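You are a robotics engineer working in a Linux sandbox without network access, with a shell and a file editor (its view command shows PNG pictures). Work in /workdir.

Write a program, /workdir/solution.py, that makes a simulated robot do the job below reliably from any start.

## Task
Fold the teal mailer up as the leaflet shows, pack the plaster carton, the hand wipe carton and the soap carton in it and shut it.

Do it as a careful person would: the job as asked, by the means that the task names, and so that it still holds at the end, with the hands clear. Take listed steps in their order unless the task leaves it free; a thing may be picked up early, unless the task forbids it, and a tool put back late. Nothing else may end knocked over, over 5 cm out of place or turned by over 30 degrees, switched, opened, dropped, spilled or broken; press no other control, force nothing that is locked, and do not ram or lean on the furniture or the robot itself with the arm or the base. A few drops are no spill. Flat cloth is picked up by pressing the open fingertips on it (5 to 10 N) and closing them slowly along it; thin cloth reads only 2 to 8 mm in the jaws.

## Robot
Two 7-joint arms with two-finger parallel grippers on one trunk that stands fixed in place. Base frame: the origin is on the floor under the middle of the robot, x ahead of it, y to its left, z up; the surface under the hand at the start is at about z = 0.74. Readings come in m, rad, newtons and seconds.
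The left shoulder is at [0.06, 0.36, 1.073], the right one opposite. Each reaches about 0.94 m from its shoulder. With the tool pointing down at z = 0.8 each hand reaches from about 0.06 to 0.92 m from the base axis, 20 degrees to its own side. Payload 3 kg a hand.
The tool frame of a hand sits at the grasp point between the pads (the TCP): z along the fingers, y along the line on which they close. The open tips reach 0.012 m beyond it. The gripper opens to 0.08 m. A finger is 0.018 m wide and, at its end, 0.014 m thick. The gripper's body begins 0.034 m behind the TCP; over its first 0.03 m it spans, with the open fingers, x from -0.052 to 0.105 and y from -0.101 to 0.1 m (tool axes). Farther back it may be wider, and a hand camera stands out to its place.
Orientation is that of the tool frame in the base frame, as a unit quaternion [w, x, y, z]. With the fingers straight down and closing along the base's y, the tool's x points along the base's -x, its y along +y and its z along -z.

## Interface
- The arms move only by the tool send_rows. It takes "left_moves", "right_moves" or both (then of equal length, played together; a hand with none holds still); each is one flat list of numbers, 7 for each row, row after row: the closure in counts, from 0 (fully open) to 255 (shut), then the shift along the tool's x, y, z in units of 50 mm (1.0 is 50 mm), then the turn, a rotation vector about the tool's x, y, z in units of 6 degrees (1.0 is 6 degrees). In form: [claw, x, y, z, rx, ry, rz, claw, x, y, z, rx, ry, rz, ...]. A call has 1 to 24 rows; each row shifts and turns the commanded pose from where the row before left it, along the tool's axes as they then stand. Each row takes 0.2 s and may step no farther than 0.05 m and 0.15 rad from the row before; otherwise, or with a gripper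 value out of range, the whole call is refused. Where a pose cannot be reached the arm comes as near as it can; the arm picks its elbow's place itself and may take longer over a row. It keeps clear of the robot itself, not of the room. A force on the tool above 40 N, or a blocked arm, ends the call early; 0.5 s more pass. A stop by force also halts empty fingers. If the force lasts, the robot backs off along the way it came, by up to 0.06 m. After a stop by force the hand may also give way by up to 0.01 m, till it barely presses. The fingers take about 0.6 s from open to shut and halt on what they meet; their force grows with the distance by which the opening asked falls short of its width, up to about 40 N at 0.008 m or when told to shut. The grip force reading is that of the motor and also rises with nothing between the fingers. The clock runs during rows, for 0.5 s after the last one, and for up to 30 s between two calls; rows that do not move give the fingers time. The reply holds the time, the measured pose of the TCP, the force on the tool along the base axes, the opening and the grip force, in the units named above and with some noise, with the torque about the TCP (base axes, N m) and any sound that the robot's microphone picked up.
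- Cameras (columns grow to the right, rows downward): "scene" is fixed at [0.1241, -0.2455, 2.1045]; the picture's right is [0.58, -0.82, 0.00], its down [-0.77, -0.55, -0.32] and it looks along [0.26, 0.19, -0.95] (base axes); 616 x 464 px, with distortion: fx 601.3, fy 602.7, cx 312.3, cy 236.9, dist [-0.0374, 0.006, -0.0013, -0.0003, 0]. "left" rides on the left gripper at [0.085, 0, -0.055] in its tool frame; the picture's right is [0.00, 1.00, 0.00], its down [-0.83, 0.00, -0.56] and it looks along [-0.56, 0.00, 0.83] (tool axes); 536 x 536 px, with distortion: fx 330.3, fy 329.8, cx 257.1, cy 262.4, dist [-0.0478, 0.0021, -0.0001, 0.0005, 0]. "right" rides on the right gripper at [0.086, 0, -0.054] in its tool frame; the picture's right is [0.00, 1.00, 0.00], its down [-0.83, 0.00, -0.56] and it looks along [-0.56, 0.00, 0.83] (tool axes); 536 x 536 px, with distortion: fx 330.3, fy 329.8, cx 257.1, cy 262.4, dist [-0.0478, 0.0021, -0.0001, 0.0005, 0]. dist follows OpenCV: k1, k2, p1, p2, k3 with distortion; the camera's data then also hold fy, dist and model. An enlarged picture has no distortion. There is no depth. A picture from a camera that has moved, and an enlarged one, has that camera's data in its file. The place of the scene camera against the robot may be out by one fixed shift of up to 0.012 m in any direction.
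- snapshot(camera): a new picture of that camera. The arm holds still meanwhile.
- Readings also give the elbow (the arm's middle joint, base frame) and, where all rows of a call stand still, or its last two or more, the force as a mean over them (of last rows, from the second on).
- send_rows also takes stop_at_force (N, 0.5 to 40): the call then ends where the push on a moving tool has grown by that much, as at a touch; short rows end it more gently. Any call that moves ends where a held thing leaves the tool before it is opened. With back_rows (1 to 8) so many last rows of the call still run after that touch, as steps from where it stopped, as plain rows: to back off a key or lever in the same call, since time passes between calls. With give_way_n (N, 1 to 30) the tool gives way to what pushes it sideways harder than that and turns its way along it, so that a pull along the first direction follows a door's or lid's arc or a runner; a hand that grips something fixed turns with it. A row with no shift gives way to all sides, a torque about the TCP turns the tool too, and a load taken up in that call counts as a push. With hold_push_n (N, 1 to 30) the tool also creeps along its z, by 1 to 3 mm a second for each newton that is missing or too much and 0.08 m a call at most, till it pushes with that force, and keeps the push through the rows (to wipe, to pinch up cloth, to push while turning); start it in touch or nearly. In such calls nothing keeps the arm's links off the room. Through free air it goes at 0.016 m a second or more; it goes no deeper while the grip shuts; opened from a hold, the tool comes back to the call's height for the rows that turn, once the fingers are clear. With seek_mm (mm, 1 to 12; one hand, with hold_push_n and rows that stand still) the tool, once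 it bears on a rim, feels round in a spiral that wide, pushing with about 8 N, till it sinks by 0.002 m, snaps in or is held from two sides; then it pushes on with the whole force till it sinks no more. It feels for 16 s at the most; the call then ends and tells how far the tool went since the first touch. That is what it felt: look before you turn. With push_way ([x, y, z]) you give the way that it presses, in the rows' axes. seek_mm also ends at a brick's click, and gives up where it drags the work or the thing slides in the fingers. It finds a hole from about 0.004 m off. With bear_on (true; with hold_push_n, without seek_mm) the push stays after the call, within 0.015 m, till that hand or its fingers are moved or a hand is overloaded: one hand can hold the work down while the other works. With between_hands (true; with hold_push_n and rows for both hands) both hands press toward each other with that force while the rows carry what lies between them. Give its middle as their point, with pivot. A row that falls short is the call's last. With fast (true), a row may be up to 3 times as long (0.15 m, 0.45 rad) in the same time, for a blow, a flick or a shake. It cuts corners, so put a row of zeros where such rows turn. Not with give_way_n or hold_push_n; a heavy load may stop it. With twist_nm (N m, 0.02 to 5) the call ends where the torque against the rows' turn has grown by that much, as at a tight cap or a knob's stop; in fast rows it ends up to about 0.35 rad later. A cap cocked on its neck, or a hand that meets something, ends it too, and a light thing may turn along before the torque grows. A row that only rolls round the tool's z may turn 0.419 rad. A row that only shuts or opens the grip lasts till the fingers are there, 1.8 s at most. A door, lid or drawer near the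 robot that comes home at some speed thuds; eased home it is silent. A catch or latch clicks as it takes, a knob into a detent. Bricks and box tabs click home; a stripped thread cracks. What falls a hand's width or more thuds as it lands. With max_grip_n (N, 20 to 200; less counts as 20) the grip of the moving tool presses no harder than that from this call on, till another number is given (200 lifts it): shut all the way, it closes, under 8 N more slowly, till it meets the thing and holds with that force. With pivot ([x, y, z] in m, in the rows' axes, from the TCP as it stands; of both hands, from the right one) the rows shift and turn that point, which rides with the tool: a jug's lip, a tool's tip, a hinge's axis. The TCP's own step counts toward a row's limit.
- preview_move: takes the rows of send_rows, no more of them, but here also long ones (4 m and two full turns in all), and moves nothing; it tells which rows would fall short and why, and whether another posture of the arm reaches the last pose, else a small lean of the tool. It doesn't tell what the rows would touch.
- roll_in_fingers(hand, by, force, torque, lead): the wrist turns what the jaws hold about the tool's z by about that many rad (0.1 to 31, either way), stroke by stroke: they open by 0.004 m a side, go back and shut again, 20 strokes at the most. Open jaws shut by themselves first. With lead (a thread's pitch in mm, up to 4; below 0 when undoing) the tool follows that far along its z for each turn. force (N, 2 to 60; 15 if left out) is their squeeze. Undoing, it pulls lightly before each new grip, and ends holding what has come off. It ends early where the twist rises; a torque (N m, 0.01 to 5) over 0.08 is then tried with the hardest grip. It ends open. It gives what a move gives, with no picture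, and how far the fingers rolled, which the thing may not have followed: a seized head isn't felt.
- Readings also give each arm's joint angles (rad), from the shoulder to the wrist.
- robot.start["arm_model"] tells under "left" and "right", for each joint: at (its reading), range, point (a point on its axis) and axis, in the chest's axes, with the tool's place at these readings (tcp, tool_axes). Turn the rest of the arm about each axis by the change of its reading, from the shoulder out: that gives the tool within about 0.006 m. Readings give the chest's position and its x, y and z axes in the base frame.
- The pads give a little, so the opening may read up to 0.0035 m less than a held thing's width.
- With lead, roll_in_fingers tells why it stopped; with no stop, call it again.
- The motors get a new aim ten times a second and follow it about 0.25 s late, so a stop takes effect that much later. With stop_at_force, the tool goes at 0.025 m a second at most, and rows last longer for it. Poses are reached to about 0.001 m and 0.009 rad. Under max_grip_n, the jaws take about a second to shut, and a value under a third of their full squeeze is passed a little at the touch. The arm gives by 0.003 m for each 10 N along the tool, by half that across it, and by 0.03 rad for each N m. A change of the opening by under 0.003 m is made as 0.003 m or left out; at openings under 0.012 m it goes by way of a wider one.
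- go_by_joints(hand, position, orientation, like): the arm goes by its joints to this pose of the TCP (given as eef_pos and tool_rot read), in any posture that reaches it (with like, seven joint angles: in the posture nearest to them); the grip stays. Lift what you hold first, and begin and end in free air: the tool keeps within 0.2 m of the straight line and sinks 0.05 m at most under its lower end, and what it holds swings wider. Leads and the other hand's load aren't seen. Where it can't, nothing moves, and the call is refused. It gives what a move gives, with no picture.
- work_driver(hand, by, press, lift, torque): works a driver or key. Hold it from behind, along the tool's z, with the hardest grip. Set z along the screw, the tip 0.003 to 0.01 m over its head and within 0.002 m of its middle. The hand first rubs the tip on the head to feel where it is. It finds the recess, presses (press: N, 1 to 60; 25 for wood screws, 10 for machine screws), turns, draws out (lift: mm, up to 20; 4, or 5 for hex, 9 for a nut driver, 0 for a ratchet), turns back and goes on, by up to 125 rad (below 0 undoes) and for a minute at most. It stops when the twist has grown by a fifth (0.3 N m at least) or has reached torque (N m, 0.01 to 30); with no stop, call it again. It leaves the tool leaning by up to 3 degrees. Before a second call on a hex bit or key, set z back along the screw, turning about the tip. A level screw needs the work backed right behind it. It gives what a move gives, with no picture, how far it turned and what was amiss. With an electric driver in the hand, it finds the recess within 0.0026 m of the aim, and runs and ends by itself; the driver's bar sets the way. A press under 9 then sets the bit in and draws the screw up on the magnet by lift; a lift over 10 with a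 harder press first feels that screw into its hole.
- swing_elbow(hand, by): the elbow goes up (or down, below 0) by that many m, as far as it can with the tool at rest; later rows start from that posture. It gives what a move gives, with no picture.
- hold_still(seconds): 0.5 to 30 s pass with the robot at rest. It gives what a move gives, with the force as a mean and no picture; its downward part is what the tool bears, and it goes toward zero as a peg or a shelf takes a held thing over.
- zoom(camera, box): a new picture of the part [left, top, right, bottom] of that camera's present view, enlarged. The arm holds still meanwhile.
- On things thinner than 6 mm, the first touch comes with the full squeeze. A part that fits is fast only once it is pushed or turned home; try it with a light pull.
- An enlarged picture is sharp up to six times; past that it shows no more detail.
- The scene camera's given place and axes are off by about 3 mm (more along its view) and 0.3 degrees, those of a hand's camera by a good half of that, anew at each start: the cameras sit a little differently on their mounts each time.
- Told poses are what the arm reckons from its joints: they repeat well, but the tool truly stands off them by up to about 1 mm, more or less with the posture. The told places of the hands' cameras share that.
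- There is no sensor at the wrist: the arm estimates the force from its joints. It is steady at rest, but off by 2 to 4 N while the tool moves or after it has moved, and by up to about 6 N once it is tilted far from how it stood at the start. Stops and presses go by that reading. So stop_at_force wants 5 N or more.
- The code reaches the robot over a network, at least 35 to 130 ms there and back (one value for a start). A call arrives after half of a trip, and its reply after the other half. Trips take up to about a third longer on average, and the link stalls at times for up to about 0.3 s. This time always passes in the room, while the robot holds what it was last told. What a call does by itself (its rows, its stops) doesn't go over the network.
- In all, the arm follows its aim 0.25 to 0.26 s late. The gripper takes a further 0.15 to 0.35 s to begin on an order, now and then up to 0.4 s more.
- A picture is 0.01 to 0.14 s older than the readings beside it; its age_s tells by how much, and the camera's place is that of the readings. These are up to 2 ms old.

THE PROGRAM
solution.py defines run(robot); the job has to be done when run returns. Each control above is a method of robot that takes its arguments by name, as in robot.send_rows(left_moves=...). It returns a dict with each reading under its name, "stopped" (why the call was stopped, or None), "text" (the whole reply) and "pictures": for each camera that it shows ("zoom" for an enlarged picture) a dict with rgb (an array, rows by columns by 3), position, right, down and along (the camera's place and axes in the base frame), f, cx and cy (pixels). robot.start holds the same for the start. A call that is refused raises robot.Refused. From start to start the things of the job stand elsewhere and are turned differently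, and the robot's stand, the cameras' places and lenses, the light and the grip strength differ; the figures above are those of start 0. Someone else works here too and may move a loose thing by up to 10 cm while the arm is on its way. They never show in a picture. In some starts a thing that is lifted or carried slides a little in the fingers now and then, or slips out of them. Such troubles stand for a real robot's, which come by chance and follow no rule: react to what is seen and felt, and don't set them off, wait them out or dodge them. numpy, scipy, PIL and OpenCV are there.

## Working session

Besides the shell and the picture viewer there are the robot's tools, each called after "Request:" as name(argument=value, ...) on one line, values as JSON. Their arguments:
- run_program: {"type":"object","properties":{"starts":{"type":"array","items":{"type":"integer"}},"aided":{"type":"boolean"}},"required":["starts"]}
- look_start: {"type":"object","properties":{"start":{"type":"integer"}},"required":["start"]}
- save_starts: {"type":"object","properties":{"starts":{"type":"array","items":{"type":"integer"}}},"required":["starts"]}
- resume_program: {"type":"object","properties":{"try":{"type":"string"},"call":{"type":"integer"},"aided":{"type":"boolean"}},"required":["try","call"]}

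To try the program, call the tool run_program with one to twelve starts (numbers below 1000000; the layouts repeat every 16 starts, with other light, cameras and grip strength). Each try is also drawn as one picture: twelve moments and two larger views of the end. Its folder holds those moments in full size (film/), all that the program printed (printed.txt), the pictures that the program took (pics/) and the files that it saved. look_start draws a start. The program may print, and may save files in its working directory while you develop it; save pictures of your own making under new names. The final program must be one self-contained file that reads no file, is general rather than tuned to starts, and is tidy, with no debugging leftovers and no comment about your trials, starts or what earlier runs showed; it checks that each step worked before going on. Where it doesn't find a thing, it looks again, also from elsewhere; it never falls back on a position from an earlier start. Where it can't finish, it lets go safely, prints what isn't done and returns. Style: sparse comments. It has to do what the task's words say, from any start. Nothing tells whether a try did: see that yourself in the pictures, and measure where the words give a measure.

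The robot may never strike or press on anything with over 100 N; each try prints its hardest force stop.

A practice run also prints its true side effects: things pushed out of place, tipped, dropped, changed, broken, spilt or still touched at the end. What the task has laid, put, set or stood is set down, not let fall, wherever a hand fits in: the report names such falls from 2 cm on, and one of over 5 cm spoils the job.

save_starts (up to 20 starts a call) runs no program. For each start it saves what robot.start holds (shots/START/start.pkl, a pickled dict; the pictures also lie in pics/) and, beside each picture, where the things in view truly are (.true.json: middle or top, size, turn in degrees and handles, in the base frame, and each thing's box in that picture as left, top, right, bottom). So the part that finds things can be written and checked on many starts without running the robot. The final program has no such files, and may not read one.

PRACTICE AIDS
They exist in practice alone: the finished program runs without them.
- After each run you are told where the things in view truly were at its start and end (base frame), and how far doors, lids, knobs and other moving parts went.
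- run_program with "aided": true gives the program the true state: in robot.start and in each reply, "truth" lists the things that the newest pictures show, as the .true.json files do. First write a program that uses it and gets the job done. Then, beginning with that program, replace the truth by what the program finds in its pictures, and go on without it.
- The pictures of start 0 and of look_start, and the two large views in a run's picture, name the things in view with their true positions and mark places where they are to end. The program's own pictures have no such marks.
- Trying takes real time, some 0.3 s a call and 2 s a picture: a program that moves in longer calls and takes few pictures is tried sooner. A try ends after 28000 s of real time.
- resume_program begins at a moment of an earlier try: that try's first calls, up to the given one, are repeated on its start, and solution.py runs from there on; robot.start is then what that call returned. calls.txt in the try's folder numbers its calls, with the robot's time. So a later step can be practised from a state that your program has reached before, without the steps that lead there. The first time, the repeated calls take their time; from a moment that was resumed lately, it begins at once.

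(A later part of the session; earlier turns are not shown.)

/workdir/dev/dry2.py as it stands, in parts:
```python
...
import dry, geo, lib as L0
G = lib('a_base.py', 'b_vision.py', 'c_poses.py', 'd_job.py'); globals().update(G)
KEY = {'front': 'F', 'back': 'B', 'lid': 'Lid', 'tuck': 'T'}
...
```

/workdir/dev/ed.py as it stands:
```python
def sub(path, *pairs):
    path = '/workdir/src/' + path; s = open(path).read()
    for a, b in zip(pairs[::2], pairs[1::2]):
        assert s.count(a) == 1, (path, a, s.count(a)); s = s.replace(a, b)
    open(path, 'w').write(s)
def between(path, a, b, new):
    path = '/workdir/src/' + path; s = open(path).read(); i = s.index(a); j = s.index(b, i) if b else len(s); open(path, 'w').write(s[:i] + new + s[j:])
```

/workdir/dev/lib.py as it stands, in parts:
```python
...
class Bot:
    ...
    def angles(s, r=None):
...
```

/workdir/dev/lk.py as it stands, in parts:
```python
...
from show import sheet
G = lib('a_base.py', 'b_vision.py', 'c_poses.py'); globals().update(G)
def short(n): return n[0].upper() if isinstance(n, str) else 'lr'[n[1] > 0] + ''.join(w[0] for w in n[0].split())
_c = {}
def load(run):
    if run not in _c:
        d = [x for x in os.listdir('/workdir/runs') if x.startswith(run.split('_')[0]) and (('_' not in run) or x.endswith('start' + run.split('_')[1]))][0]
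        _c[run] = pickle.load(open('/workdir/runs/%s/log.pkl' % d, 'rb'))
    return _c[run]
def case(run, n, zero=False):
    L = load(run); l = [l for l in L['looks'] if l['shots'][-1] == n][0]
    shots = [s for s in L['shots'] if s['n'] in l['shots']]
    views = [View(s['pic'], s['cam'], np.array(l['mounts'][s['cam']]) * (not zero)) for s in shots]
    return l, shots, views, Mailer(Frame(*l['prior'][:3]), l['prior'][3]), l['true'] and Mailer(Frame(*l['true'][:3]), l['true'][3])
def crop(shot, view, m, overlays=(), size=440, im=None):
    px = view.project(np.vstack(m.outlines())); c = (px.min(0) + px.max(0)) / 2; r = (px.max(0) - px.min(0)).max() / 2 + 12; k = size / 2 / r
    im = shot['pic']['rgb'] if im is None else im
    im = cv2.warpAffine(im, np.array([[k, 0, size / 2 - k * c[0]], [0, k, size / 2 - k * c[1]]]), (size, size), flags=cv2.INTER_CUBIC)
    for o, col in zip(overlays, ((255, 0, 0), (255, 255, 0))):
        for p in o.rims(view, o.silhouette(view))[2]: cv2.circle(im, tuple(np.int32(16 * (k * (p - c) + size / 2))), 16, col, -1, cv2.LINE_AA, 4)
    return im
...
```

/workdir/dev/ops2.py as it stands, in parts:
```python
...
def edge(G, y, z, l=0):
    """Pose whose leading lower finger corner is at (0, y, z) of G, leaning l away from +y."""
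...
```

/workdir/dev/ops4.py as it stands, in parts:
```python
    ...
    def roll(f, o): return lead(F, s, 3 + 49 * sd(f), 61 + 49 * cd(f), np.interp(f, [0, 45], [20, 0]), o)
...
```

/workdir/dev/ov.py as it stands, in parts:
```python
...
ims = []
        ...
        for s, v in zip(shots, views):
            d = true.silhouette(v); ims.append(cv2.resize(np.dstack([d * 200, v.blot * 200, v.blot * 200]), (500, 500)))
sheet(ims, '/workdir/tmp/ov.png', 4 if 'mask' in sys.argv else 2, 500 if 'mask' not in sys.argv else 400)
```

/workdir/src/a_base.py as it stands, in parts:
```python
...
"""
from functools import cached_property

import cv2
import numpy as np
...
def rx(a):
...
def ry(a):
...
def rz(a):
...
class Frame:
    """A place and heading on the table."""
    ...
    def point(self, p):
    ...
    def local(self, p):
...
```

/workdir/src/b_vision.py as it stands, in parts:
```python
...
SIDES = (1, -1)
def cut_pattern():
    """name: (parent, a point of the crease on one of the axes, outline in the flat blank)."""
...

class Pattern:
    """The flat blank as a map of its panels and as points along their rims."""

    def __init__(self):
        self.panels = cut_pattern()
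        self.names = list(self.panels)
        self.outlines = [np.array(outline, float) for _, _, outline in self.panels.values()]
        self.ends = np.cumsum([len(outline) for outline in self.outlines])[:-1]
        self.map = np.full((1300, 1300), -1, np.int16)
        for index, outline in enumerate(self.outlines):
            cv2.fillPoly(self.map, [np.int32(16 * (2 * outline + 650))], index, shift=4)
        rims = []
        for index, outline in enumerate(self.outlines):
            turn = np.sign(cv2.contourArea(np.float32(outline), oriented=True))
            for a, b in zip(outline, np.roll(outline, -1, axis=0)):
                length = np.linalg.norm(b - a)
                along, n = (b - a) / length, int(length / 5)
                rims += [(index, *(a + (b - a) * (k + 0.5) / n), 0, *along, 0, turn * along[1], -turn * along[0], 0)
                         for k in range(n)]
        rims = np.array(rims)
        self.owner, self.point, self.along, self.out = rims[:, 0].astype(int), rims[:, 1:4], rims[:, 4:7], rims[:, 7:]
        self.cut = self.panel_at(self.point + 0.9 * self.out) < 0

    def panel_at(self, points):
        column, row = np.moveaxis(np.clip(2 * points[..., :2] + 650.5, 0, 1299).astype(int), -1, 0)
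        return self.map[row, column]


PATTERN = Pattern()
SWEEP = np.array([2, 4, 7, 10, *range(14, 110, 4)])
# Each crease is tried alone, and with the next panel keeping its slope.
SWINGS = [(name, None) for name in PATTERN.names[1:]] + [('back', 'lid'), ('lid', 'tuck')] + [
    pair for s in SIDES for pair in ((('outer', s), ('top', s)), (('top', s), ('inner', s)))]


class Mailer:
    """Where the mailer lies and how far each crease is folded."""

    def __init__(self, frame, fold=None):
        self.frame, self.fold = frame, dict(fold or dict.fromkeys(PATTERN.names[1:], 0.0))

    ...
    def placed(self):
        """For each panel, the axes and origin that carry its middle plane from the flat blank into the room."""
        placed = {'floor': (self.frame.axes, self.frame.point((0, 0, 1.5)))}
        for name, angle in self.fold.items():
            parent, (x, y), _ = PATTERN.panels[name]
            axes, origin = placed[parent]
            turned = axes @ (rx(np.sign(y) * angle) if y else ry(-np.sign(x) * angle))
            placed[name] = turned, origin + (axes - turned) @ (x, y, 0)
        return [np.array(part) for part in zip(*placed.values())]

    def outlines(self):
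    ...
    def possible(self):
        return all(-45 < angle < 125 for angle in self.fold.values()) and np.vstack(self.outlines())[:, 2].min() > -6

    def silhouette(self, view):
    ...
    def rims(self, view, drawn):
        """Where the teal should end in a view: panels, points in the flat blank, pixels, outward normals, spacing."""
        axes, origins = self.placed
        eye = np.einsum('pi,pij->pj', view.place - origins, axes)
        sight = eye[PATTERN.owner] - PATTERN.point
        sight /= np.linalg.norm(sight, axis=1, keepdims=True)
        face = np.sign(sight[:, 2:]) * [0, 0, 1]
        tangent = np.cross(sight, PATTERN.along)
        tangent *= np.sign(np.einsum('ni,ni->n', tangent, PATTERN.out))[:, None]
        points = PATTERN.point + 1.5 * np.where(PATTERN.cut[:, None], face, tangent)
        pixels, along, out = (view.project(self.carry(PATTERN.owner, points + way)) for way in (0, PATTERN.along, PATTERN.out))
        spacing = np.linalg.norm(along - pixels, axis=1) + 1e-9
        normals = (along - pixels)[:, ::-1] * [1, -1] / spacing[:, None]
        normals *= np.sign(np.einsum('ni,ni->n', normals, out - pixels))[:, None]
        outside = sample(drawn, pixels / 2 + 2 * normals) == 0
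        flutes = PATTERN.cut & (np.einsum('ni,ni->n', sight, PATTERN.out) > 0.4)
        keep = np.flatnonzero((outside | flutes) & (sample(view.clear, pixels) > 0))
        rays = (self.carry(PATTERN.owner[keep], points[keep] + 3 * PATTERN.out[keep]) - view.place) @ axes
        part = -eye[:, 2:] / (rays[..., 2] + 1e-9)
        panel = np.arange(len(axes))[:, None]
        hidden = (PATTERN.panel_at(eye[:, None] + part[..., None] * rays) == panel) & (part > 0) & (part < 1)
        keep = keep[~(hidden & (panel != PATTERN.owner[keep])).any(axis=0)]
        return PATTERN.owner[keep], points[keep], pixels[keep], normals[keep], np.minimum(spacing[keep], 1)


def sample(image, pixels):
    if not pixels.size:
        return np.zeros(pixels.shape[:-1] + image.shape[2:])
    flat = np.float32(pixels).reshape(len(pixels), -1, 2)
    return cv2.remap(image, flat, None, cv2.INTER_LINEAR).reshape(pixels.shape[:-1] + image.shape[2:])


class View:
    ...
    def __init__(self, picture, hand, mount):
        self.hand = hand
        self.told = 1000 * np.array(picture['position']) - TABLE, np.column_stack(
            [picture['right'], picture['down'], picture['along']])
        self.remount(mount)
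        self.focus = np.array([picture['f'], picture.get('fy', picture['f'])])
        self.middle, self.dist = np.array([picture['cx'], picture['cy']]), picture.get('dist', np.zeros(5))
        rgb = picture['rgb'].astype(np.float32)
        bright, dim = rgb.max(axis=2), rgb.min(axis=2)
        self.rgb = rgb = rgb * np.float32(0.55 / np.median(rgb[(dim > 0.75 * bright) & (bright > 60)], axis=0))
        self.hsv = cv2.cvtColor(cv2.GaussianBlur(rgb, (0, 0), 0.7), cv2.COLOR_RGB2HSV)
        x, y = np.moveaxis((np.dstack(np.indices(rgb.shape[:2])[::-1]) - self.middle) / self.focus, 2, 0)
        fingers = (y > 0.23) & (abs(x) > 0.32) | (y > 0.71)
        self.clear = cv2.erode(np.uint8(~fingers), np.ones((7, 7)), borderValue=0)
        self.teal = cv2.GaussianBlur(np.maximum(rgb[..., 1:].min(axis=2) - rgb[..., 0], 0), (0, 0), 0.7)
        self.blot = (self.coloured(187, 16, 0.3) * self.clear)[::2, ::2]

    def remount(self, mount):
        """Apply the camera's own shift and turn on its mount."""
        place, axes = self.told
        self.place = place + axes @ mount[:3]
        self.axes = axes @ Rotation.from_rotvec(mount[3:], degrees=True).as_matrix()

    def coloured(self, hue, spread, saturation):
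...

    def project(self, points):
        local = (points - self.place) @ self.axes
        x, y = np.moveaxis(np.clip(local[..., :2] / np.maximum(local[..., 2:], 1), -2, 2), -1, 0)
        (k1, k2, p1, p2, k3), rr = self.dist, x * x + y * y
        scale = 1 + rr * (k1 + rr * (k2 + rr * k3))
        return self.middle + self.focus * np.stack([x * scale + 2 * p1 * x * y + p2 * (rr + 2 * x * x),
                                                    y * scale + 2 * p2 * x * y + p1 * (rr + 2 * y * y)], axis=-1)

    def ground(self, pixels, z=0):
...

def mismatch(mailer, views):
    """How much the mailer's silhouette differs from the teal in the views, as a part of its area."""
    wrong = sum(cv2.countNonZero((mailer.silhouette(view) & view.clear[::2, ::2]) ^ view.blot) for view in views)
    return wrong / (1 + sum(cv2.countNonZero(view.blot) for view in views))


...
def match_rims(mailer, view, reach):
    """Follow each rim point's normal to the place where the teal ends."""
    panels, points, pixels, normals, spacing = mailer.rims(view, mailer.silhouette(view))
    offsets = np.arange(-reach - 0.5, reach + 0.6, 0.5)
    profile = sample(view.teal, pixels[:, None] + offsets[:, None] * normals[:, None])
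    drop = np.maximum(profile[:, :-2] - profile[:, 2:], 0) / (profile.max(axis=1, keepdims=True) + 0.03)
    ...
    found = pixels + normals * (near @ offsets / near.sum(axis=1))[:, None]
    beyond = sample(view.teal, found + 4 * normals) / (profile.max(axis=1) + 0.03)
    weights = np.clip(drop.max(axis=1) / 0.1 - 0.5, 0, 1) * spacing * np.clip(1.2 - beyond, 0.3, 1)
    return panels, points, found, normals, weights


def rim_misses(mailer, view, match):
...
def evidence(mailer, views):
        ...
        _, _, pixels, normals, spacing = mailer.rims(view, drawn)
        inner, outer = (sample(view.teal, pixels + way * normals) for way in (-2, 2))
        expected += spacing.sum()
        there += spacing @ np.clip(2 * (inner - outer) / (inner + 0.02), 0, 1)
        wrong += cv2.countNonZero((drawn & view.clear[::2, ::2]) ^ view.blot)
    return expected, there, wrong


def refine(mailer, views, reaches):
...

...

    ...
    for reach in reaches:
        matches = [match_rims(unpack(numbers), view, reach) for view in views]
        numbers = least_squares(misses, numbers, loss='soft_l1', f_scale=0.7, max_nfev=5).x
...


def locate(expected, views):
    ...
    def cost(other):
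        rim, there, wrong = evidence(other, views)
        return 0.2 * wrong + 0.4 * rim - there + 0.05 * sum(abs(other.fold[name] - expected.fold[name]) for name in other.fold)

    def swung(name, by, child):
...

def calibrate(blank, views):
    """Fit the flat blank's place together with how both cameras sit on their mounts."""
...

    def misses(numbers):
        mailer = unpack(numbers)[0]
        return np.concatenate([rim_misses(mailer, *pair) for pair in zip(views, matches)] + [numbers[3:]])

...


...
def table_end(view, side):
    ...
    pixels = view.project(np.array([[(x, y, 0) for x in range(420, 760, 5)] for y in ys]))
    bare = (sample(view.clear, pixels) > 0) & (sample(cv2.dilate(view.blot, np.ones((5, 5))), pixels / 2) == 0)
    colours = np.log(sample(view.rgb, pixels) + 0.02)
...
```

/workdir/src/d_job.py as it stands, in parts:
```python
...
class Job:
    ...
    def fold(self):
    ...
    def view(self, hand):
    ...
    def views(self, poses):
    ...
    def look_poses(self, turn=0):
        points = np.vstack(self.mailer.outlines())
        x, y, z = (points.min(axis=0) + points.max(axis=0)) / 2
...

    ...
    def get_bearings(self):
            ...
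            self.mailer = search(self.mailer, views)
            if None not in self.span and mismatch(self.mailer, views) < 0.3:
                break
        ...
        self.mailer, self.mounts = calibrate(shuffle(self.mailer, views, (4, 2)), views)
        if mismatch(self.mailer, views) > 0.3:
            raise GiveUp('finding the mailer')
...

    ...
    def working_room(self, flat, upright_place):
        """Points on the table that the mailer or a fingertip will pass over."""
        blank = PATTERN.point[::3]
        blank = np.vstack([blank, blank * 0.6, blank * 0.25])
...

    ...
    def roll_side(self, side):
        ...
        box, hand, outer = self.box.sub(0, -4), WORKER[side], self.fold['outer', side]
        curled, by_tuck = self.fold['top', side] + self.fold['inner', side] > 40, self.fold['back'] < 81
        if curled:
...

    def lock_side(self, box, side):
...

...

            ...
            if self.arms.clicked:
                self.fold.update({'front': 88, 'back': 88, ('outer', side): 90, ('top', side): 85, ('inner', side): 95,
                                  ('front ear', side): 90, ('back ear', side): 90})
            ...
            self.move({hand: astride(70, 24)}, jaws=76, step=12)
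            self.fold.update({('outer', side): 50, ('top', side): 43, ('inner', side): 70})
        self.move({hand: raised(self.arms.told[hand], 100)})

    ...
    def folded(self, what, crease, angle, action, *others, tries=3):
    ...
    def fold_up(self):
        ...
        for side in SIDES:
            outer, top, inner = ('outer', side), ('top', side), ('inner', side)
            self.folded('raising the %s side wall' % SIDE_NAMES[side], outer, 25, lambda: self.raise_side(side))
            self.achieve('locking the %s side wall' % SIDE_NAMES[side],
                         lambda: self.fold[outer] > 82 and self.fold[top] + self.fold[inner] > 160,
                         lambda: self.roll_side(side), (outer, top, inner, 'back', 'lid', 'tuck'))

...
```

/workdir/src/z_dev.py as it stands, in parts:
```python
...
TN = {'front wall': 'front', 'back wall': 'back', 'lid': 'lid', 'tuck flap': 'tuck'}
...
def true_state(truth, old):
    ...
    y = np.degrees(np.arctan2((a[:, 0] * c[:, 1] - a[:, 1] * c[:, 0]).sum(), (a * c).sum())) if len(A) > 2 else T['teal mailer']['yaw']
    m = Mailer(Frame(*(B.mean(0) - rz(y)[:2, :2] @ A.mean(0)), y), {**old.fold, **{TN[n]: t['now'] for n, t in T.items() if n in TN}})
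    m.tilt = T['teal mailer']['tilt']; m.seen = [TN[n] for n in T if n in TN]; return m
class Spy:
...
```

View /workdir/tmp/ov.png

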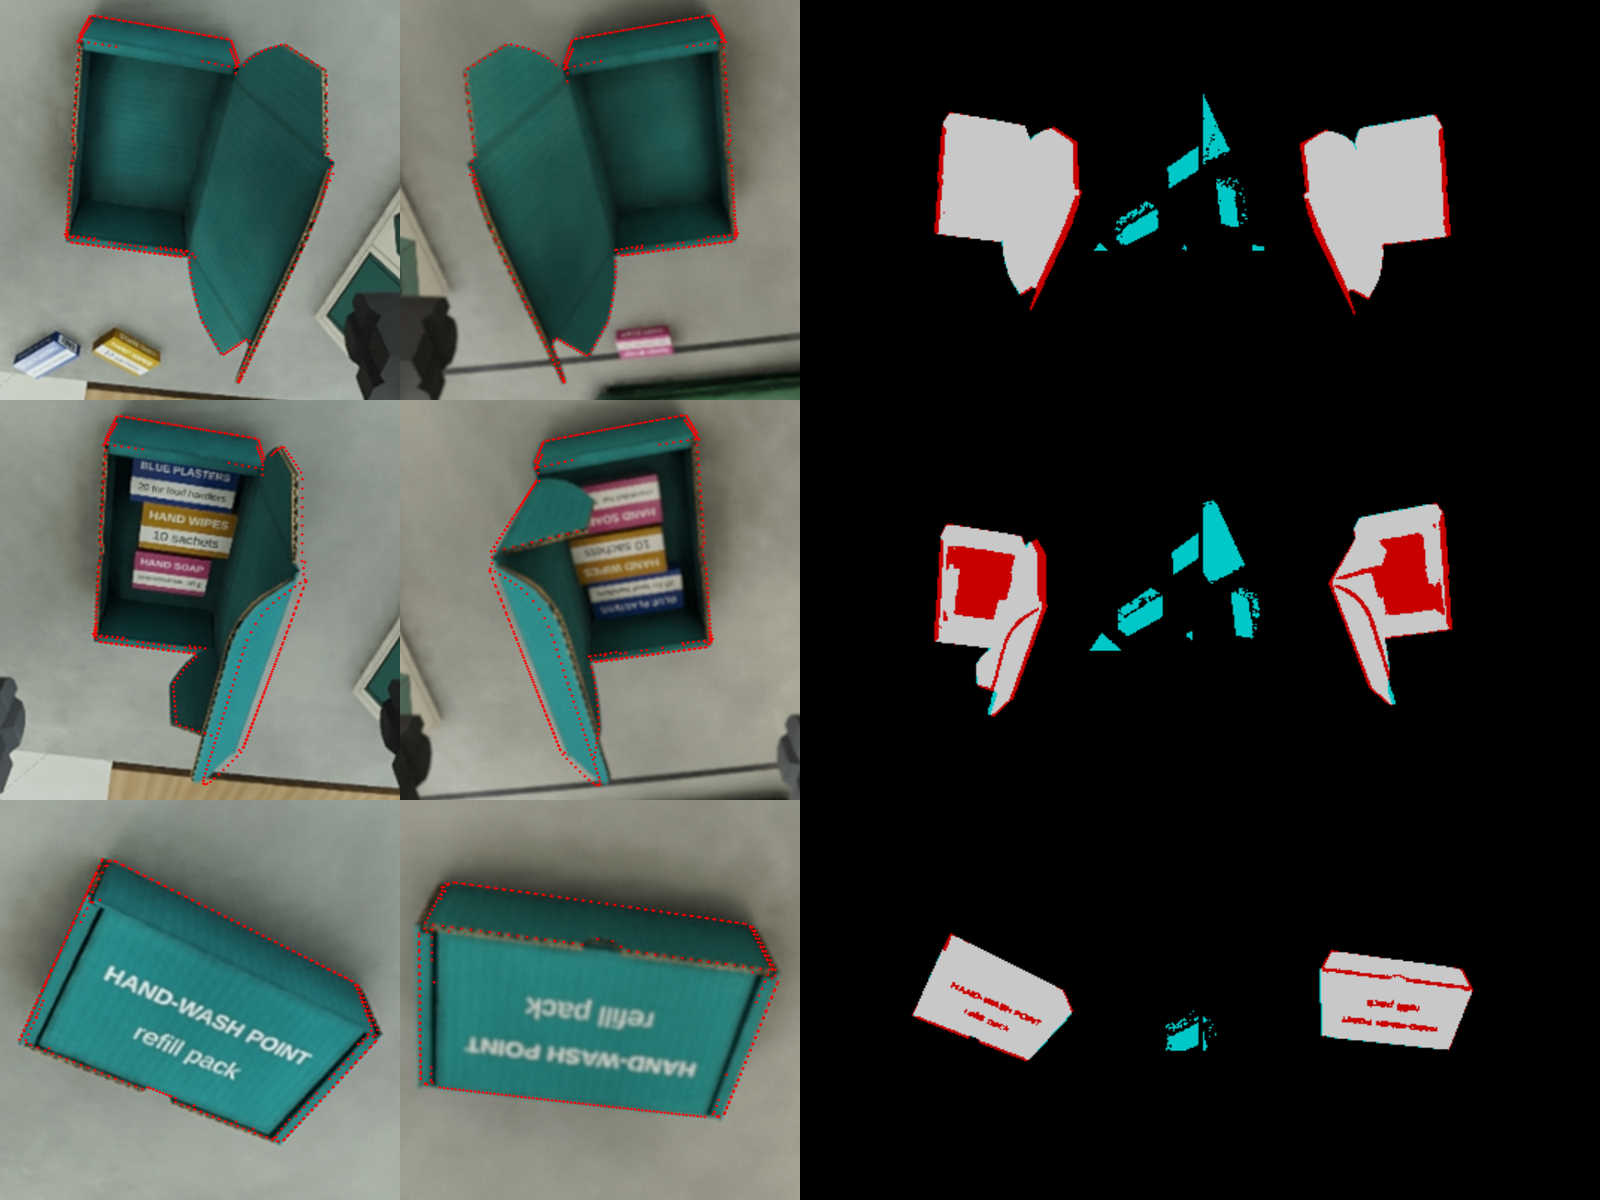

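```bash
cd /workdir && python3 - <<'E'
import sys; sys.path.insert(0,'dev')
from ed import *
sub('b_vision.py',
"""SWINGS = [(name, None) for name in PATTERN.names[1:]] + [('back', 'lid'), ('lid', 'tuck')] + [
    pair for s in SIDES for pair in ((('outer', s), ('top', s)), (('top', s), ('inner', s)))]
""", """SWINGS = [(name, None) for name in CREASES] + [('back', 'lid'), ('lid', 'tuck')] + [
    (('outer', s), ('inner', s)) for s in SIDES]
""", "SWEEP = ", "CREASES = [name for name in PATTERN.names[1:] if name[0] != 'top']\nSWEEP = ",
"dict.fromkeys(PATTERN.names[1:], 0.0)", "dict.fromkeys(CREASES, 0.0)",
"""how far each crease is folded.\"\"\"""", """how far each crease is folded; an inner wall's angle includes its wall top's.\"\"\"""",
"""        for name, angle in self.fold.items():
            parent, (x, y), _ = PATTERN.panels[name]
""", """        angles = dict(self.fold)
        for s in SIDES:
            angles['top', s] = angles['inner', s] * (0.2 + angles['inner', s] / 600)
            angles['inner', s] -= angles['top', s]
        for name in PATTERN.names[1:]:
            (parent, (x, y), _), angle = PATTERN.panels[name], angles[name]
""",
"return all(-45 < angle < 125 for angle in self.fold.values()) and np.vstack(self.outlines())[:, 2].min() > -6",
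"""return (all(-45 < angle < (186 if name[0] == 'inner' else 105) for name, angle in self.fold.items())
                and np.vstack(self.outlines())[:, 2].min() > -6)""",
"""        keep = np.flatnonzero((outside | flutes) & (sample(view.clear, pixels) > 0))""",
"""        broad = ~PATTERN.cut | (abs(sight[:, 2]) > 0.1)
        keep = np.flatnonzero((outside | flutes) & broad & (sample(view.clear, pixels) > 0))""",
"""        self.blot = (self.coloured(187, 16, 0.3) * self.clear)[::2, ::2]
""", """        teal = self.coloured(187, 16, 0.3)
        self.blot = (teal * self.clear)[::2, ::2]
        self.bare = ((1 - cv2.dilate(teal, np.ones((5, 5)))) * self.clear * (self.hsv[..., 1] < 0.25))[::2, ::2]
""",
"""        wrong += cv2.countNonZero((drawn & view.clear[::2, ::2]) ^ view.blot)
    return expected""", """        wrong += cv2.countNonZero(np.where(drawn, view.bare, view.blot))
    return expected""",
"""        return 0.2 * wrong + 0.4 * rim - there + 0.05 * sum(abs(other.fold[name] - expected.fold[name]) for name in other.fold)
""", """        surprise = sum(np.sqrt(abs(other.fold[name] - expected.fold[name]) + 4) for name in CREASES)
        return 0.2 * wrong + 0.3 * rim - there + surprise
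""", "range(14, 110, 4)", "range(14, 180, 4)")
sub('z_dev.py', "**{TN[n]: t['now'] for n, t in T.items() if n in TN}})\n", "**{TN[n]: t['now'] for n, t in T.items() if n in TN and 'top' not in n and 'inner' not in n}})\n    for s, n in ((1, 'right'), (-1, 'left')):\n        for k in ('wall top', 'inner wall'): CURL[n, k] = T[n + ' ' + k]['now'] if n + ' ' + k in T else CURL.get((n, k), old.fold['inner', s] / 2)\n        m.fold['inner', s] = CURL[n, 'wall top'] + CURL[n, 'inner wall']\n",
"m.seen = [TN[n] for n in T if n in TN]", "m.seen = [TN[n] for n in T if n in TN and 'top' not in n]", "def short(", "CURL = {}\ndef short(")
sub('d_job.py', "self.fold['top', side] + self.fold['inner', side] > 40", "self.fold['inner', side] > 40",
"('outer', side): 90, ('top', side): 85, ('inner', side): 95,", "('outer', side): 90, ('inner', side): 180,",
"{('outer', side): 50, ('top', side): 43, ('inner', side): 70}", "{('outer', side): 50, ('inner', side): 112}",
"outer, top, inner = ('outer', side), ('top', side), ('inner', side)", "outer, inner = ('outer', side), ('inner', side)",
"self.fold[top] + self.fold[inner] > 160", "self.fold[inner] > 160", "(outer, top, inner, 'back', 'lid', 'tuck')", "(outer, inner, 'back', 'lid', 'tuck')")
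s=open('dev/lk.py').read()
s=s.replace("% d, 'rb'))\n", """% d, 'rb'))
        for l in _c[run]['looks']:
            for f in (l['prior'][3], l['true'][3] if l['true'] else {}):
                for sd in (1, -1):
                    if ('top', sd) in f: f['inner', sd] += f.pop(('top', sd))
""")
open('dev/lk.py','w').write(s)
E
export OMP_NUM_THREADS=1 OPENBLAS_NUM_THREADS=1; time python3 dev/ev.py 071_13@0-230 073 074@200-243 075@250-331 076@340-400
```

```text
071_13@41 7s q[0.92 0.03] tilt0 e[ 1.3 -0.4] 0.1 
071_13@50 7s q[0.92 0.02] tilt0 e[ 1.5 -0.1] 0.2 
071_13@69 8s q[0.92 0.03] tilt0 e[1.1 0.2] 0.2 
071_13@84 7s q[0.92 0.03] tilt0 e[ 1.  -0.1] 0.2 
071_13@97 8s q[0.94 0.05] tilt0 e[1.2 0.3] 0.3 ri?0+4
071_13@111 9s q[0.98 0.07] tilt0 e[1.4 0.1] 0.1 
071_13@124 8s q[0.97 0.1 ] tilt0 e[1.4 0.9] 0.1 
071_13@135 8s q[0.98 0.09] tilt0 e[0.7 0.8] 0.1 ro=0-4 ri?0+7
071_13@152 9s q[0.96 0.09] tilt0 e[0.7 0.5] 0.4 B?73-6
071_13@170 8s q[0.93 0.1 ] tilt0 e[0.2 0.7] 0.4 
071_13@185 7s q[0.94 0.1 ] tilt0 e[0.5 0.5] 0.3 B?73-7 ri=3+4
073@188 8s q[0.93 0.1 ] tilt0 e[0.7 0.5] 0.4 B?73-7 ri=3+4
073@206 8s q[0.94 0.1 ] tilt0 e[0.4 0.8] 0.1 B?73-6
073@222 7s q[0.93 0.09] tilt0 e[0.5 0.8] 0.4 B?73-6
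073@238 8s q[0.94 0.09] tilt0 e[1.1 0.6] 0.2 B?73-6
074@208 8s q[0.87 0.12] tilt0 e[0.1 0.2] 0.4 rfe=90-6 rbe=90-6 ri=179+7
074@223 8s q[0.87 0.12] tilt0 e[-0.2 -0.9] -0.1 F?88+6 B?88-4 L=-23+4 T=49+5 rfe=90-5 rbe=90-7 ri=179+8 lw=10+4 li=3+4
074@243 9s q[0.9  0.12] tilt0 e[ 0.1 -1.3] -0.1 F?88+9 L=-23+5 rbe=90-7 ri=179-52 lfe?90-4 lbe?90-9 li=179-61
075@257 8s q[0.91 0.16] tilt0 e[ 0.4 -1.4] 0.0 F?88+11 L=-24+6 rbe?90-7 ri=179-49 lfe?90-4 lbe=90-7 li=179-50
075@275 8s q[0.9  0.26] tilt0 e[ 0.2 -1.5] -0.1 F?88+12 L=-24+5 rbe?90-8 ri=179-51 lbe=90-9 li=179-52
075@294 7s q[0.89 0.38] tilt0 e[-0.1 -0.6] 0.0 F?88+10 rfe=90-4 rbe?90-7 ri=179-48 lfe=90-4 lbe?90-7 li=179-44
075@312 8s q[0.91 0.45] tilt0 e[ 0.  -0.7] -0.1 F?88+8 L=-23+5 rbe=90-6 ri=179-44 lbe?90-7 li=179-66
075@331 7s q[0.65 0.77] tilt0 e[  0.8 -17.7] 0.5 F?88+12 L=-5-8 T=49+9 rbe=90-6 rw=92-55 ri=179+7 lbe?90-6 li?179-45
076@354 9s q[0.92 0.59] tilt0 e[-0.1  1.1] 0.2 F?88+8 rfe?90-4 rbe?90+15 ri=179-52 lfe=90-5 lbe?90-6 li=179-57
076@365 7s q[0.93 0.27] tilt0 e[1.2 0.5] 0.2 rbe?90-11 rw=92+7 ri?179-131 li=179-76
076@372 9s q[0.89 0.33] tilt0 e[0.3 0.4] 0.2 rfe?90-12 rbe?90-12 ri=179-130 lbe=90+4 li?179-136
076@388 8s q[0.96 0.15] tilt0 e[ 0.8 -0. ] 0.2 rbe?90-13 rw=92-31 ri=179-71 lw=92-16 li=179-73
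27 mean [ 0.63 -0.59  0.18] rms [0.8  3.48 0.25] max [ 1.47 17.69  0.49]
real	1m50.322s
user	3m34.378s
sys	0m0.886s
```

```bash
cd /workdir && python3 - <<'E'
import sys; sys.path.insert(0,'dev')
from ed import *
sub('b_vision.py',
"""        inner, outer = (sample(view.teal, pixels + way * normals) for way in (-2, 2))
""", """        inner, outer = (sample(view.tint, pixels + way * normals) for way in (-2.5, 1.5))
""", "np.clip(2 * (inner - outer) / (inner + 0.02), 0, 1)", "np.clip((inner - outer) / 0.25, 0, 1)",
"        teal = self.coloured(187", "        self.tint = self.teal / (self.hsv[..., 2] + 0.02)\n        teal = self.coloured(187",
"    beyond = sample(view.teal, found + 4 * normals) / (profile.max(axis=1) + 0.03)\n    weights = np.clip(drop.max(axis=1) / 0.1 - 0.5, 0, 1) * spacing * np.clip(1.2 - beyond, 0.3, 1)\n    return panels, points, found, normals, weights",
"    return panels, points, found, normals, spacing * view.edge(found, normals)",
"    def project(self, points):", """    def edge(self, pixels, normals):
        \"\"\"From 0 to 1, how clearly the teal ends at each pixel; shading does not count.\"\"\"
        inner, outer = (sample(self.tint, pixels + way * normals) for way in (-2.5, 1.5))
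        return np.clip((inner - outer - 0.03) / 0.2, 0, 1)

    def project(self, points):""",
"""        inner, outer = (sample(view.tint, pixels + way * normals) for way in (-2.5, 1.5))
        expected += spacing.sum()
        there += spacing @ np.clip((inner - outer) / 0.25, 0, 1)
""", """        expected += spacing.sum()
        there += spacing @ view.edge(pixels, normals)
""")
E
export OMP_NUM_THREADS=1 OPENBLAS_NUM_THREADS=1; time python3 dev/ev.py 071_13@150-230 074@200-243 075@300-331 076@340-400; python3 dev/ov.py 074@243 075@331 fit
```

```text
071_13@152 6s q[0.96 0.09] tilt0 e[0.8 0.5] 0.4 B?73-6 ro=0-4 ri?0+9
071_13@170 8s q[0.92 0.1 ] tilt0 e[0.2 0.7] 0.4 
071_13@185 8s q[0.95 0.1 ] tilt0 e[0.5 0.5] 0.3 B?73-6 ri=3+5
074@208 7s q[0.91 0.12] tilt0 e[0.1 0.4] 0.5 rfe=90-5 rbe=90-6 ri=179-43
074@223 8s q[0.91 0.13] tilt0 e[-0.3 -0.8] -0.1 F?88+6 rfe=90-5 rbe=90-6 ri=179-39 li=3+5
074@243 6s q[0.9  0.12] tilt0 e[ 0.1 -1.7] -0.1 F?88+12 L=-23+6 rbe=90-8 ri=179-41 lbe?90-9 li=179-50
075@312 7s q[0.91 0.46] tilt0 e[ 0. -1.] -0.0 F?88+9 L=-23+6 rbe=90-7 ri=179-58 lbe?90-6 li=179-62
075@331 7s q[0.64 0.75] tilt0 e[  0.7 -15.5] 0.5 F?88+12 L=-5-8 T=49+8 rbe=90-5 rw=92-55 ri=179+7 lbe?90-6 li?179-45
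076@354 9s q[0.89 0.59] tilt0 e[-0.1  1.2] 0.1 F?88+8 rfe?90-4 rbe?90-6 ri=179-56 lfe=90-4 lbe?90-6 li=179-91
076@365 6s q[0.94 0.27] tilt0 e[1.1 0.6] 0.1 rfe?90-10 rbe?90-12 rw=92+7 li=179-72
076@372 8s q[0.9  0.33] tilt0 e[0.3 0.4] 0.1 rfe?90-12 rbe?90-12 ri=179-131 lbe=90+7 li?179-68
076@388 7s q[0.95 0.15] tilt0 e[ 0.8 -0. ] 0.2 rbe?90-13 rw=92-31 ri=179-71 lfe?90-5 lw=92-16 li=179-73
12 mean [ 0.35 -1.24  0.2 ] rms [0.54 4.56 0.29] max [ 1.09 15.55  0.49]
real	0m47.180s
user	1m30.980s
sys	0m0.457s
```

View /workdir/tmp/ov.png

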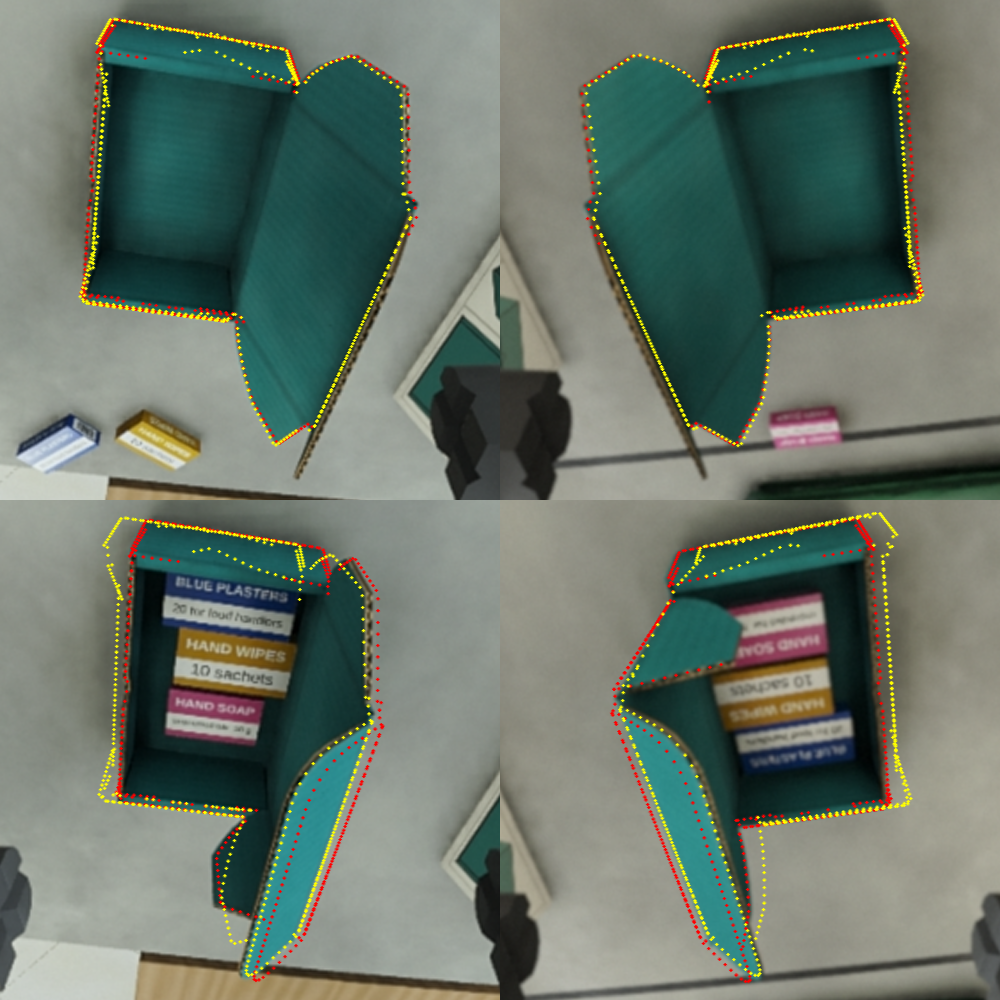

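```bash
cd /workdir && cp src/b_vision.py tmp/b_vision_old.py && python3 - <<'E'
import sys; sys.path.insert(0,'dev')
from ed import *
between('b_vision.py', "class Pattern:", "def sample(", '''class Pattern:
    """The flat blank as a map of its panels and as short pieces of their rims."""

    def __init__(self):
        self.panels = cut_pattern()
        self.names = list(self.panels)
        outlines = [np.array([(x, y, 0.0) for x, y in outline]) for _, _, outline in self.panels.values()]
        self.corners, counts = np.vstack(outlines), list(map(len, outlines))
        self.corner_owner, self.ends = np.repeat(np.arange(len(counts)), counts), np.cumsum(counts)[:-1]
        self.map, rims = np.full((1300, 1300), -1, np.int16), []
        for index, outline in enumerate(outlines):
            cv2.fillPoly(self.map, [np.int32(16 * (2 * outline[:, :2] + 650))], index, shift=4)
            turn = np.sign(cv2.contourArea(np.float32(outline[:, :2]), oriented=True))
            for a, b in zip(outline, np.roll(outline, -1, axis=0)):
                length = np.linalg.norm(b - a)
                n, out = int(length / 7) + 1, np.cross(b - a, (0, 0, turn)) / length
                rims += [(index, *(a + (b - a) * (k + 0.5) / n), *((b - a) / n / 2), *out) for k in range(n)]
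        rims = np.array(rims)
        self.owner, self.point, self.half, self.out = rims[:, 0].astype(int), rims[:, 1:4], rims[:, 4:7], rims[:, 7:]
        self.cut = self.panel_at(self.point + 0.9 * self.out) < 0

    def panel_at(self, points):
        column, row = np.moveaxis(np.clip(2 * points[..., :2] + 650.5, 0, 1299).astype(int), -1, 0)
        return self.map[row, column]


PATTERN = Pattern()
CREASES = [name for name in PATTERN.names[1:] if name[0] != 'top']
FACE = np.array([0, 0, 1.5])


class Mailer:
    """Where the mailer lies and how far each crease is folded; an inner wall's angle includes its wall top's."""

    def __init__(self, frame, fold=None):
        self.frame, self.fold = frame, dict(fold or dict.fromkeys(CREASES, 0.0))

    def changed(self, shift=(0, 0, 0), turns=()):
        x, y, _ = self.frame.origin
        return Mailer(Frame(x + shift[0], y + shift[1], self.frame.yaw + shift[2]),
                      {name: angle + dict(turns).get(name, 0) for name, angle in self.fold.items()})

    def locked(self, side):
        return self.fold['outer', side] > 80 and self.fold['inner', side] > 160

    def loose(self):
        """The creases that no locked side wall holds."""
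        held = [name for s in SIDES if self.locked(s)
                for name in ('front', 'back', ('front ear', s), ('back ear', s), ('inner', s))]
        return [name for name in CREASES if name not in held]

    def placed(self):
        """For each panel, the axes and origin that carry its middle plane from the flat blank into the room."""
        placed, angles = {'floor': (self.frame.axes, self.frame.point(FACE))}, dict(self.fold)
        for s in SIDES:
            angles['top', s] = angles['inner', s] * (0.2 + angles['inner', s] / 600)
            angles['inner', s] -= angles['top', s]
        for name in PATTERN.names[1:]:
            parent, (x, y), _ = PATTERN.panels[name]
            axes, origin = placed[parent]
            turned = axes @ (rx(np.sign(y) * angles[name]) if y else ry(-np.sign(x) * angles[name]))
            placed[name] = turned, origin + (axes - turned) @ (x, y, 0)
        return [np.array(part) for part in zip(*placed.values())]

    def corners(self):
        return carried(self.placed(), PATTERN.corner_owner, PATTERN.corners)

    def possible(self):
        return self.corners()[:, 2].min() > -6 and all(
            -45 < angle < (186 if name[0] == 'inner' else 105) for name, angle in self.fold.items())


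def carried(placed, panels, points):
    """Where points of the flat blank are, once its panels are placed."""
    return placed[1][panels] + np.einsum('nij,...nj->...ni', placed[0][panels], points)


''')
between('b_vision.py', "        x, y = np.moveaxis((np.dstack", "    def remount", '''        x, y = np.moveaxis((np.dstack(np.indices(rgb.shape[:2])[::-1]) - self.middle) / self.focus, 2, 0)
        fingers = (y > 0.23) & (abs(x) > 0.32) | (y > 0.71)
        self.clear = cv2.erode(np.uint8(~fingers), np.ones((7, 7)), borderValue=0)
        self.teal = cv2.GaussianBlur(np.maximum(rgb[..., 1:].min(axis=2) - rgb[..., 0], 0), (0, 0), 0.7)
        self.tint = self.teal / (self.hsv[..., 2] + 0.02)
        self.blot = self.coloured(187, 16, 0.3) * self.clear
        self.vote = np.clip((self.tint - 0.27) / 0.1, -1, self.coloured(187, 20, 0)) * self.clear

''')
between('b_vision.py', "    def edge(self", "    def project", "")
between('b_vision.py', "def mismatch", "def calibrate", '''def sketch(placed, view, scale=1):
    """Draw the teal that a view should show. Also returns the rim pieces in sight and the way to the camera from each."""
    def pixels(panels, points):
        return np.int32(16 * scale * view.project(carried(placed, panels, points)))

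    axes, origins = placed
    drawn = np.zeros(scale * np.array(view.clear.shape), np.uint8)
    for face in pixels(PATTERN.corner_owner, PATTERN.corners + [[-FACE], [FACE]]):
        for polygon in np.split(face, PATTERN.ends):
            cv2.fillPoly(drawn, [polygon], 1, shift=4)
    eye = np.einsum('pi,pij->pj', view.place - origins, axes)
    sight = eye[PATTERN.owner] - PATTERN.point
    sight /= np.linalg.norm(sight, axis=1, keepdims=True)
    flutes = PATTERN.cut & (np.einsum('ni,ni->n', sight, PATTERN.out) > 0.6 / scale - 0.1)
    asked = np.flatnonzero(flutes | (scale > 1))
    rays = (carried(placed, PATTERN.owner[asked], (PATTERN.point + 3 * PATTERN.out)[asked]) - view.place) @ axes
    part, panel = -eye[:, 2:] / (rays[..., 2] + 1e-9), np.arange(len(axes))[:, None]
    hidden = (PATTERN.panel_at(eye[:, None] + part[..., None] * rays) == panel) & (part > 0) & (part < 1)
    shown = asked[~(hidden & (panel != PATTERN.owner[asked])).any(axis=0)]
    cut = shown[flutes[shown]]
    ends = [PATTERN.point[cut] + along * PATTERN.half[cut] + face * (1 - 0.3 / scale) * FACE
            for along, face in ((-1, -1), (-1, 1), (1, 1), (1, -1))]
    for quad in pixels(PATTERN.owner[cut], np.array(ends)).swapaxes(0, 1).copy():
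        cv2.fillConvexPoly(drawn, quad, 0, shift=4)
    return drawn, shown, sight[shown]


def misfit(mailer, views):
    """The lower, the better the teal that the mailer should show agrees with the views."""
    placed = mailer.placed()
    return -sum(view.vote[sketch(placed, view)[0] > 0].sum() for view in views)


def shuffle(mailer, views, steps):
    """Shift and turn the mailer for as long as it fits better."""
    best = misfit(mailer, views)
    for step in steps:
        while True:
            tries = [mailer.changed(way * step * [1, 1, 0.4]) for way in np.vstack([np.eye(3), -np.eye(3)])]
            costs = [misfit(other, views) for other in tries]
            if min(costs) >= best:
                break
            best, mailer = min(costs), tries[np.argmin(costs)]
    return mailer


def search(mailer, views):
    """Find the mailer, folded as it is, anywhere in the views."""
    blobs = []
    for view in views:
        count, labels, sizes, _ = cv2.connectedComponentsWithStats(view.blot)
        if count > 1:
            blobs.append(view.ground(1.0 * np.argwhere(labels == 1 + sizes[1:, 4].argmax())[::9, ::-1]))
    if not blobs:
        return mailer
    middle, own = np.median(np.vstack(blobs), axis=0), mailer.frame.local(mailer.corners().mean(axis=0))
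    tries = [shuffle(Mailer(Frame(*(middle - rz(yaw) @ own)[:2], yaw), mailer.fold), views, (32, 16))
             for yaw in range(0, 360, 30)]
    return shuffle(min(tries, key=lambda other: misfit(other, views)), views, (8, 4, 2))


def match_edges(mailer, view, reach):
    """Pair each place where the teal should end with the nearest one where it does; weigh how clearly it does."""
    placed = mailer.placed()
    drawn, shown, sight = sketch(placed, view, 3)
    bulge = np.cross(sight, PATTERN.half[shown])
    bulge = np.where(PATTERN.cut[shown, None], FACE, 1.5 * bulge / np.linalg.norm(bulge, axis=1, keepdims=True))
    panels, points = np.tile(PATTERN.owner[shown], 2), np.vstack([PATTERN.point[shown] + way * bulge for way in SIDES])
    pixels, ahead = view.project(carried(placed, panels, [points, points + np.tile(PATTERN.half[shown], (2, 1))]))
    length = np.linalg.norm(ahead - pixels, axis=1) + 1e-9
    normals = (ahead - pixels)[:, ::-1] * [1, -1] / length[:, None]
    inner, outer = (sample(drawn, 3 * pixels + 2 * way * normals).astype(int) for way in (-1, 1))
    keep = (inner != outer) & (sample(view.clear, pixels) > 0)
    pixels, normals = pixels[keep], (normals * (inner - outer)[:, None])[keep]
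    offsets = np.arange(-reach - 0.5, reach + 0.6, 0.5)
    profile = sample(view.teal, pixels[:, None] + offsets[:, None] * normals[:, None])
    drop, offsets = np.maximum(profile[:, :-2] - profile[:, 2:], 0), offsets[1:-1]
    peak = offsets[(drop * np.exp(-(offsets / reach) ** 2)).argmax(axis=1)]
    near = drop ** 2 * (abs(offsets - peak[:, None]) <= 1.5) + 1e-12
    found = pixels + normals * (near @ offsets / near.sum(axis=1))[:, None]
    fall = sample(view.tint, found - 2 * normals) - sample(view.tint, found + 1.5 * normals)
    return panels[keep], points[keep], found, normals, np.minimum(length[keep] / 2.5, 1), np.clip(fall / 0.15 - 0.2, 0, 1)


def edge_misses(mailer, views, matches):
    placed = mailer.placed()
    return np.concatenate([size * clear * np.einsum('ni,ni->n', view.project(carried(placed, panels, points)) - found, normals)
                           for view, (panels, points, found, normals, size, clear) in zip(views, matches)])


def agreement(mailer, views):
    """The part of the mailer's edges that the views show where they should be."""
    size, clear = np.hstack([match_edges(mailer, view, 1.5)[4:] for view in views])
    return size @ clear / (size.sum() + 20)


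def refine(mailer, views):
    """Adjust the place and the creases a little, so that the edges lie on those that are seen."""
    def unpack(numbers):
        return mailer.changed(numbers[:3], dict(zip(loose, 3 * numbers[3:])))

    def misses(numbers):
        return np.concatenate([edge_misses(unpack(numbers), views, matches), 0.1 * numbers[:3], numbers[3:]])

    loose = mailer.loose()
    numbers = np.zeros(3 + len(loose))
    for reach in (5, 3):
        matches = [match_edges(unpack(numbers), view, reach) for view in views]
        numbers = least_squares(misses, numbers, loss='soft_l1', f_scale=0.7, max_nfev=5).x
    return unpack(numbers)


def swing(mailer, expected, views):
    """Try each crease at all angles, alone and with the next panel keeping its slope."""
    def cost(other):
        return misfit(other, views) + 8 * sum(np.sqrt(abs(other.fold[name] - expected.fold[name]) + 4) for name in CREASES)

    chains = [('back', 'lid'), ('lid', 'tuck')] + [(('outer', s), ('inner', s)) for s in SIDES]
    for names in [(name,) for name in CREASES] + chains:
        for sweep in (range(-180, 181, 6), (-4, -2, 0, 2, 4)):
            if set(names) <= set(mailer.loose()):
                tries = [mailer.changed(turns=dict(zip(names, (by, -by)))) for by in sweep]
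                mailer = min(filter(Mailer.possible, tries), key=cost, default=mailer)
    return mailer


def locate(expected, views):
    """The mailer as the views show it, starting from what is expected; None if nothing fits."""
    fits = []
    for mailer in (shuffle(expected, views, (16, 8, 4, 2)), expected):
        for _ in range(3):
            before = misfit(mailer, views)
            mailer = refine(shuffle(swing(mailer, expected, views), views, (8, 4, 2)), views)
            if misfit(mailer, views) > before - 150:
                break
        fits.append((agreement(mailer, views), mailer))
        if fits[-1][0] > 0.85:
            break
    score, mailer = max(fits, key=lambda fit: fit[0])
    mailer.quality = score, len(fits)
    return mailer


''')
sub('b_vision.py', """        mailer = unpack(numbers)[0]
        return np.concatenate([rim_misses(mailer, *pair) for pair in zip(views, matches)] + [numbers[3:]])""", """        return np.concatenate([edge_misses(unpack(numbers)[0], views, matches), numbers[3:]])""",
"matches = [match_rims(", "matches = [match_edges(", "(sample(cv2.dilate(view.blot, np.ones((5, 5))), pixels / 2) == 0)", "(sample(cv2.dilate(view.blot, np.ones((9, 9))), pixels) == 0)")
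sub('a_base.py', "from functools import cached_property\n\n", "")
sub('d_job.py', "np.vstack(self.mailer.outlines())", "self.mailer.corners()", "if None not in self.span and mismatch(self.mailer, views) < 0.3:", "if None not in self.span and agreement(refine(self.mailer, views), views) > 0.6:",
"if mismatch(self.mailer, views) > 0.3:", "if agreement(self.mailer, views) < 0.6:", "blank = PATTERN.point[::3]", "blank = PATTERN.point[::2]",
"lambda: self.fold[outer] > 82 and self.fold[inner] > 160,", "lambda: self.mailer.locked(side),")
s=open('dev/lk.py').read()
s=s.replace("np.vstack(m.outlines())","m.corners()").replace("for p in o.rims(view, o.silhouette(view))[2]:","for p in view.project(carried(o.placed(), *match_edges(o, view, 3)[:2])):")
open('dev/lk.py','w').write(s)
s=open('dev/ov.py').read()
s=s.replace("d = true.silhouette(v); ims.append(cv2.resize(np.dstack([d * 200, v.blot * 200, v.blot * 200]), (500, 500)))","d = sketch((m or [true])[0].placed(), v)[0]; w = np.uint8(100 + 100 * v.vote); ims.append(crop(s, v, true, size=500, im=np.dstack([d * 200, w, w])))")
open('dev/ov.py','w').write(s)
E
export OMP_NUM_THREADS=1 OPENBLAS_NUM_THREADS=1; time python3 dev/ev.py 071_13@0-230 073 074@200-243 075@300-331 076@340-400; python3 dev/ov.py 074@243 075@331 fit mask
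```

```text
071_13@41 4s q[0.86 1.  ] tilt0 e[ 1.2 -0.4] 0.1 
071_13@50 4s q[0.86 1.  ] tilt0 e[ 1.5 -0.1] 0.2 
071_13@69 3s q[0.87 1.  ] tilt0 e[1.1 0.3] 0.2 
071_13@84 11s q[0.85 2.  ] tilt0 e[ 1.  -0.1] 0.2 
071_13@97 4s q[0.91 1.  ] tilt0 e[1.1 0.2] 0.2 
071_13@111 4s q[0.87 1.  ] tilt0 e[1.3 0.1] 0.1 
071_13@124 5s q[0.91 1.  ] tilt0 e[1.3 0.9] 0.1 
071_13@135 5s q[0.94 1.  ] tilt0 e[0.6 0.8] 0.1 ro=0-5 ri?0+10
071_13@152 3s q[0.95 1.  ] tilt0 e[0.5 0.6] 0.4 B?73-6
071_13@170 5s q[0.94 1.  ] tilt0 e[0.1 0.7] 0.4 
071_13@185 3s q[0.94 1.  ] tilt0 e[0.4 0.4] 0.3 B?73-6 li?0-5
073@188 5s q[0.93 1.  ] tilt0 e[0.6 0.5] 0.3 B?73-6 ri=3+4
073@206 5s q[0.93 1.  ] tilt0 e[0.4 0.8] 0.1 B?73-5
073@222 5s q[0.91 1.  ] tilt0 e[0.6 0.7] 0.3 B?73-5
073@238 3s q[0.92 1.  ] tilt0 e[1.  0.6] 0.1 B?73-5
074@208 4s q[0.8 2. ] tilt0 e[0.5 1.4] 0.7 
074@223 7s q[0.79 2.  ] tilt0 e[0.3 2.7] 0.7 
074@243 4s q[0.66 2.  ] tilt0 e[0.2 3.6] 0.1 L=-23+4
075@312 4s q[0.62 2.  ] tilt0 e[0.2 4. ] 0.2 L=-23+4
075@331 6s q[0.76 2.  ] tilt0 e[0.2 3.8] 0.3 L=-5+5 T=49-4
076@354 4s q[0.81 2.  ] tilt0 e[-0.2  3.7] 0.1 L=-4+5
076@365 4s q[0.77 2.  ] tilt0 e[0.1 0.7] -0.0 
076@372 3s q[0.83 2.  ] tilt0 e[ 0.3 -0.1] -0.0 
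076@388 5s q[0.82 2.  ] tilt0 e[ 0.8 -0.1] 0.1 
24 mean [0.62 1.07 0.23] rms [0.77 1.72 0.29] max [1.47 4.   0.69]
real	1m2.438s
user	1m56.362s
sys	0m0.868s
```

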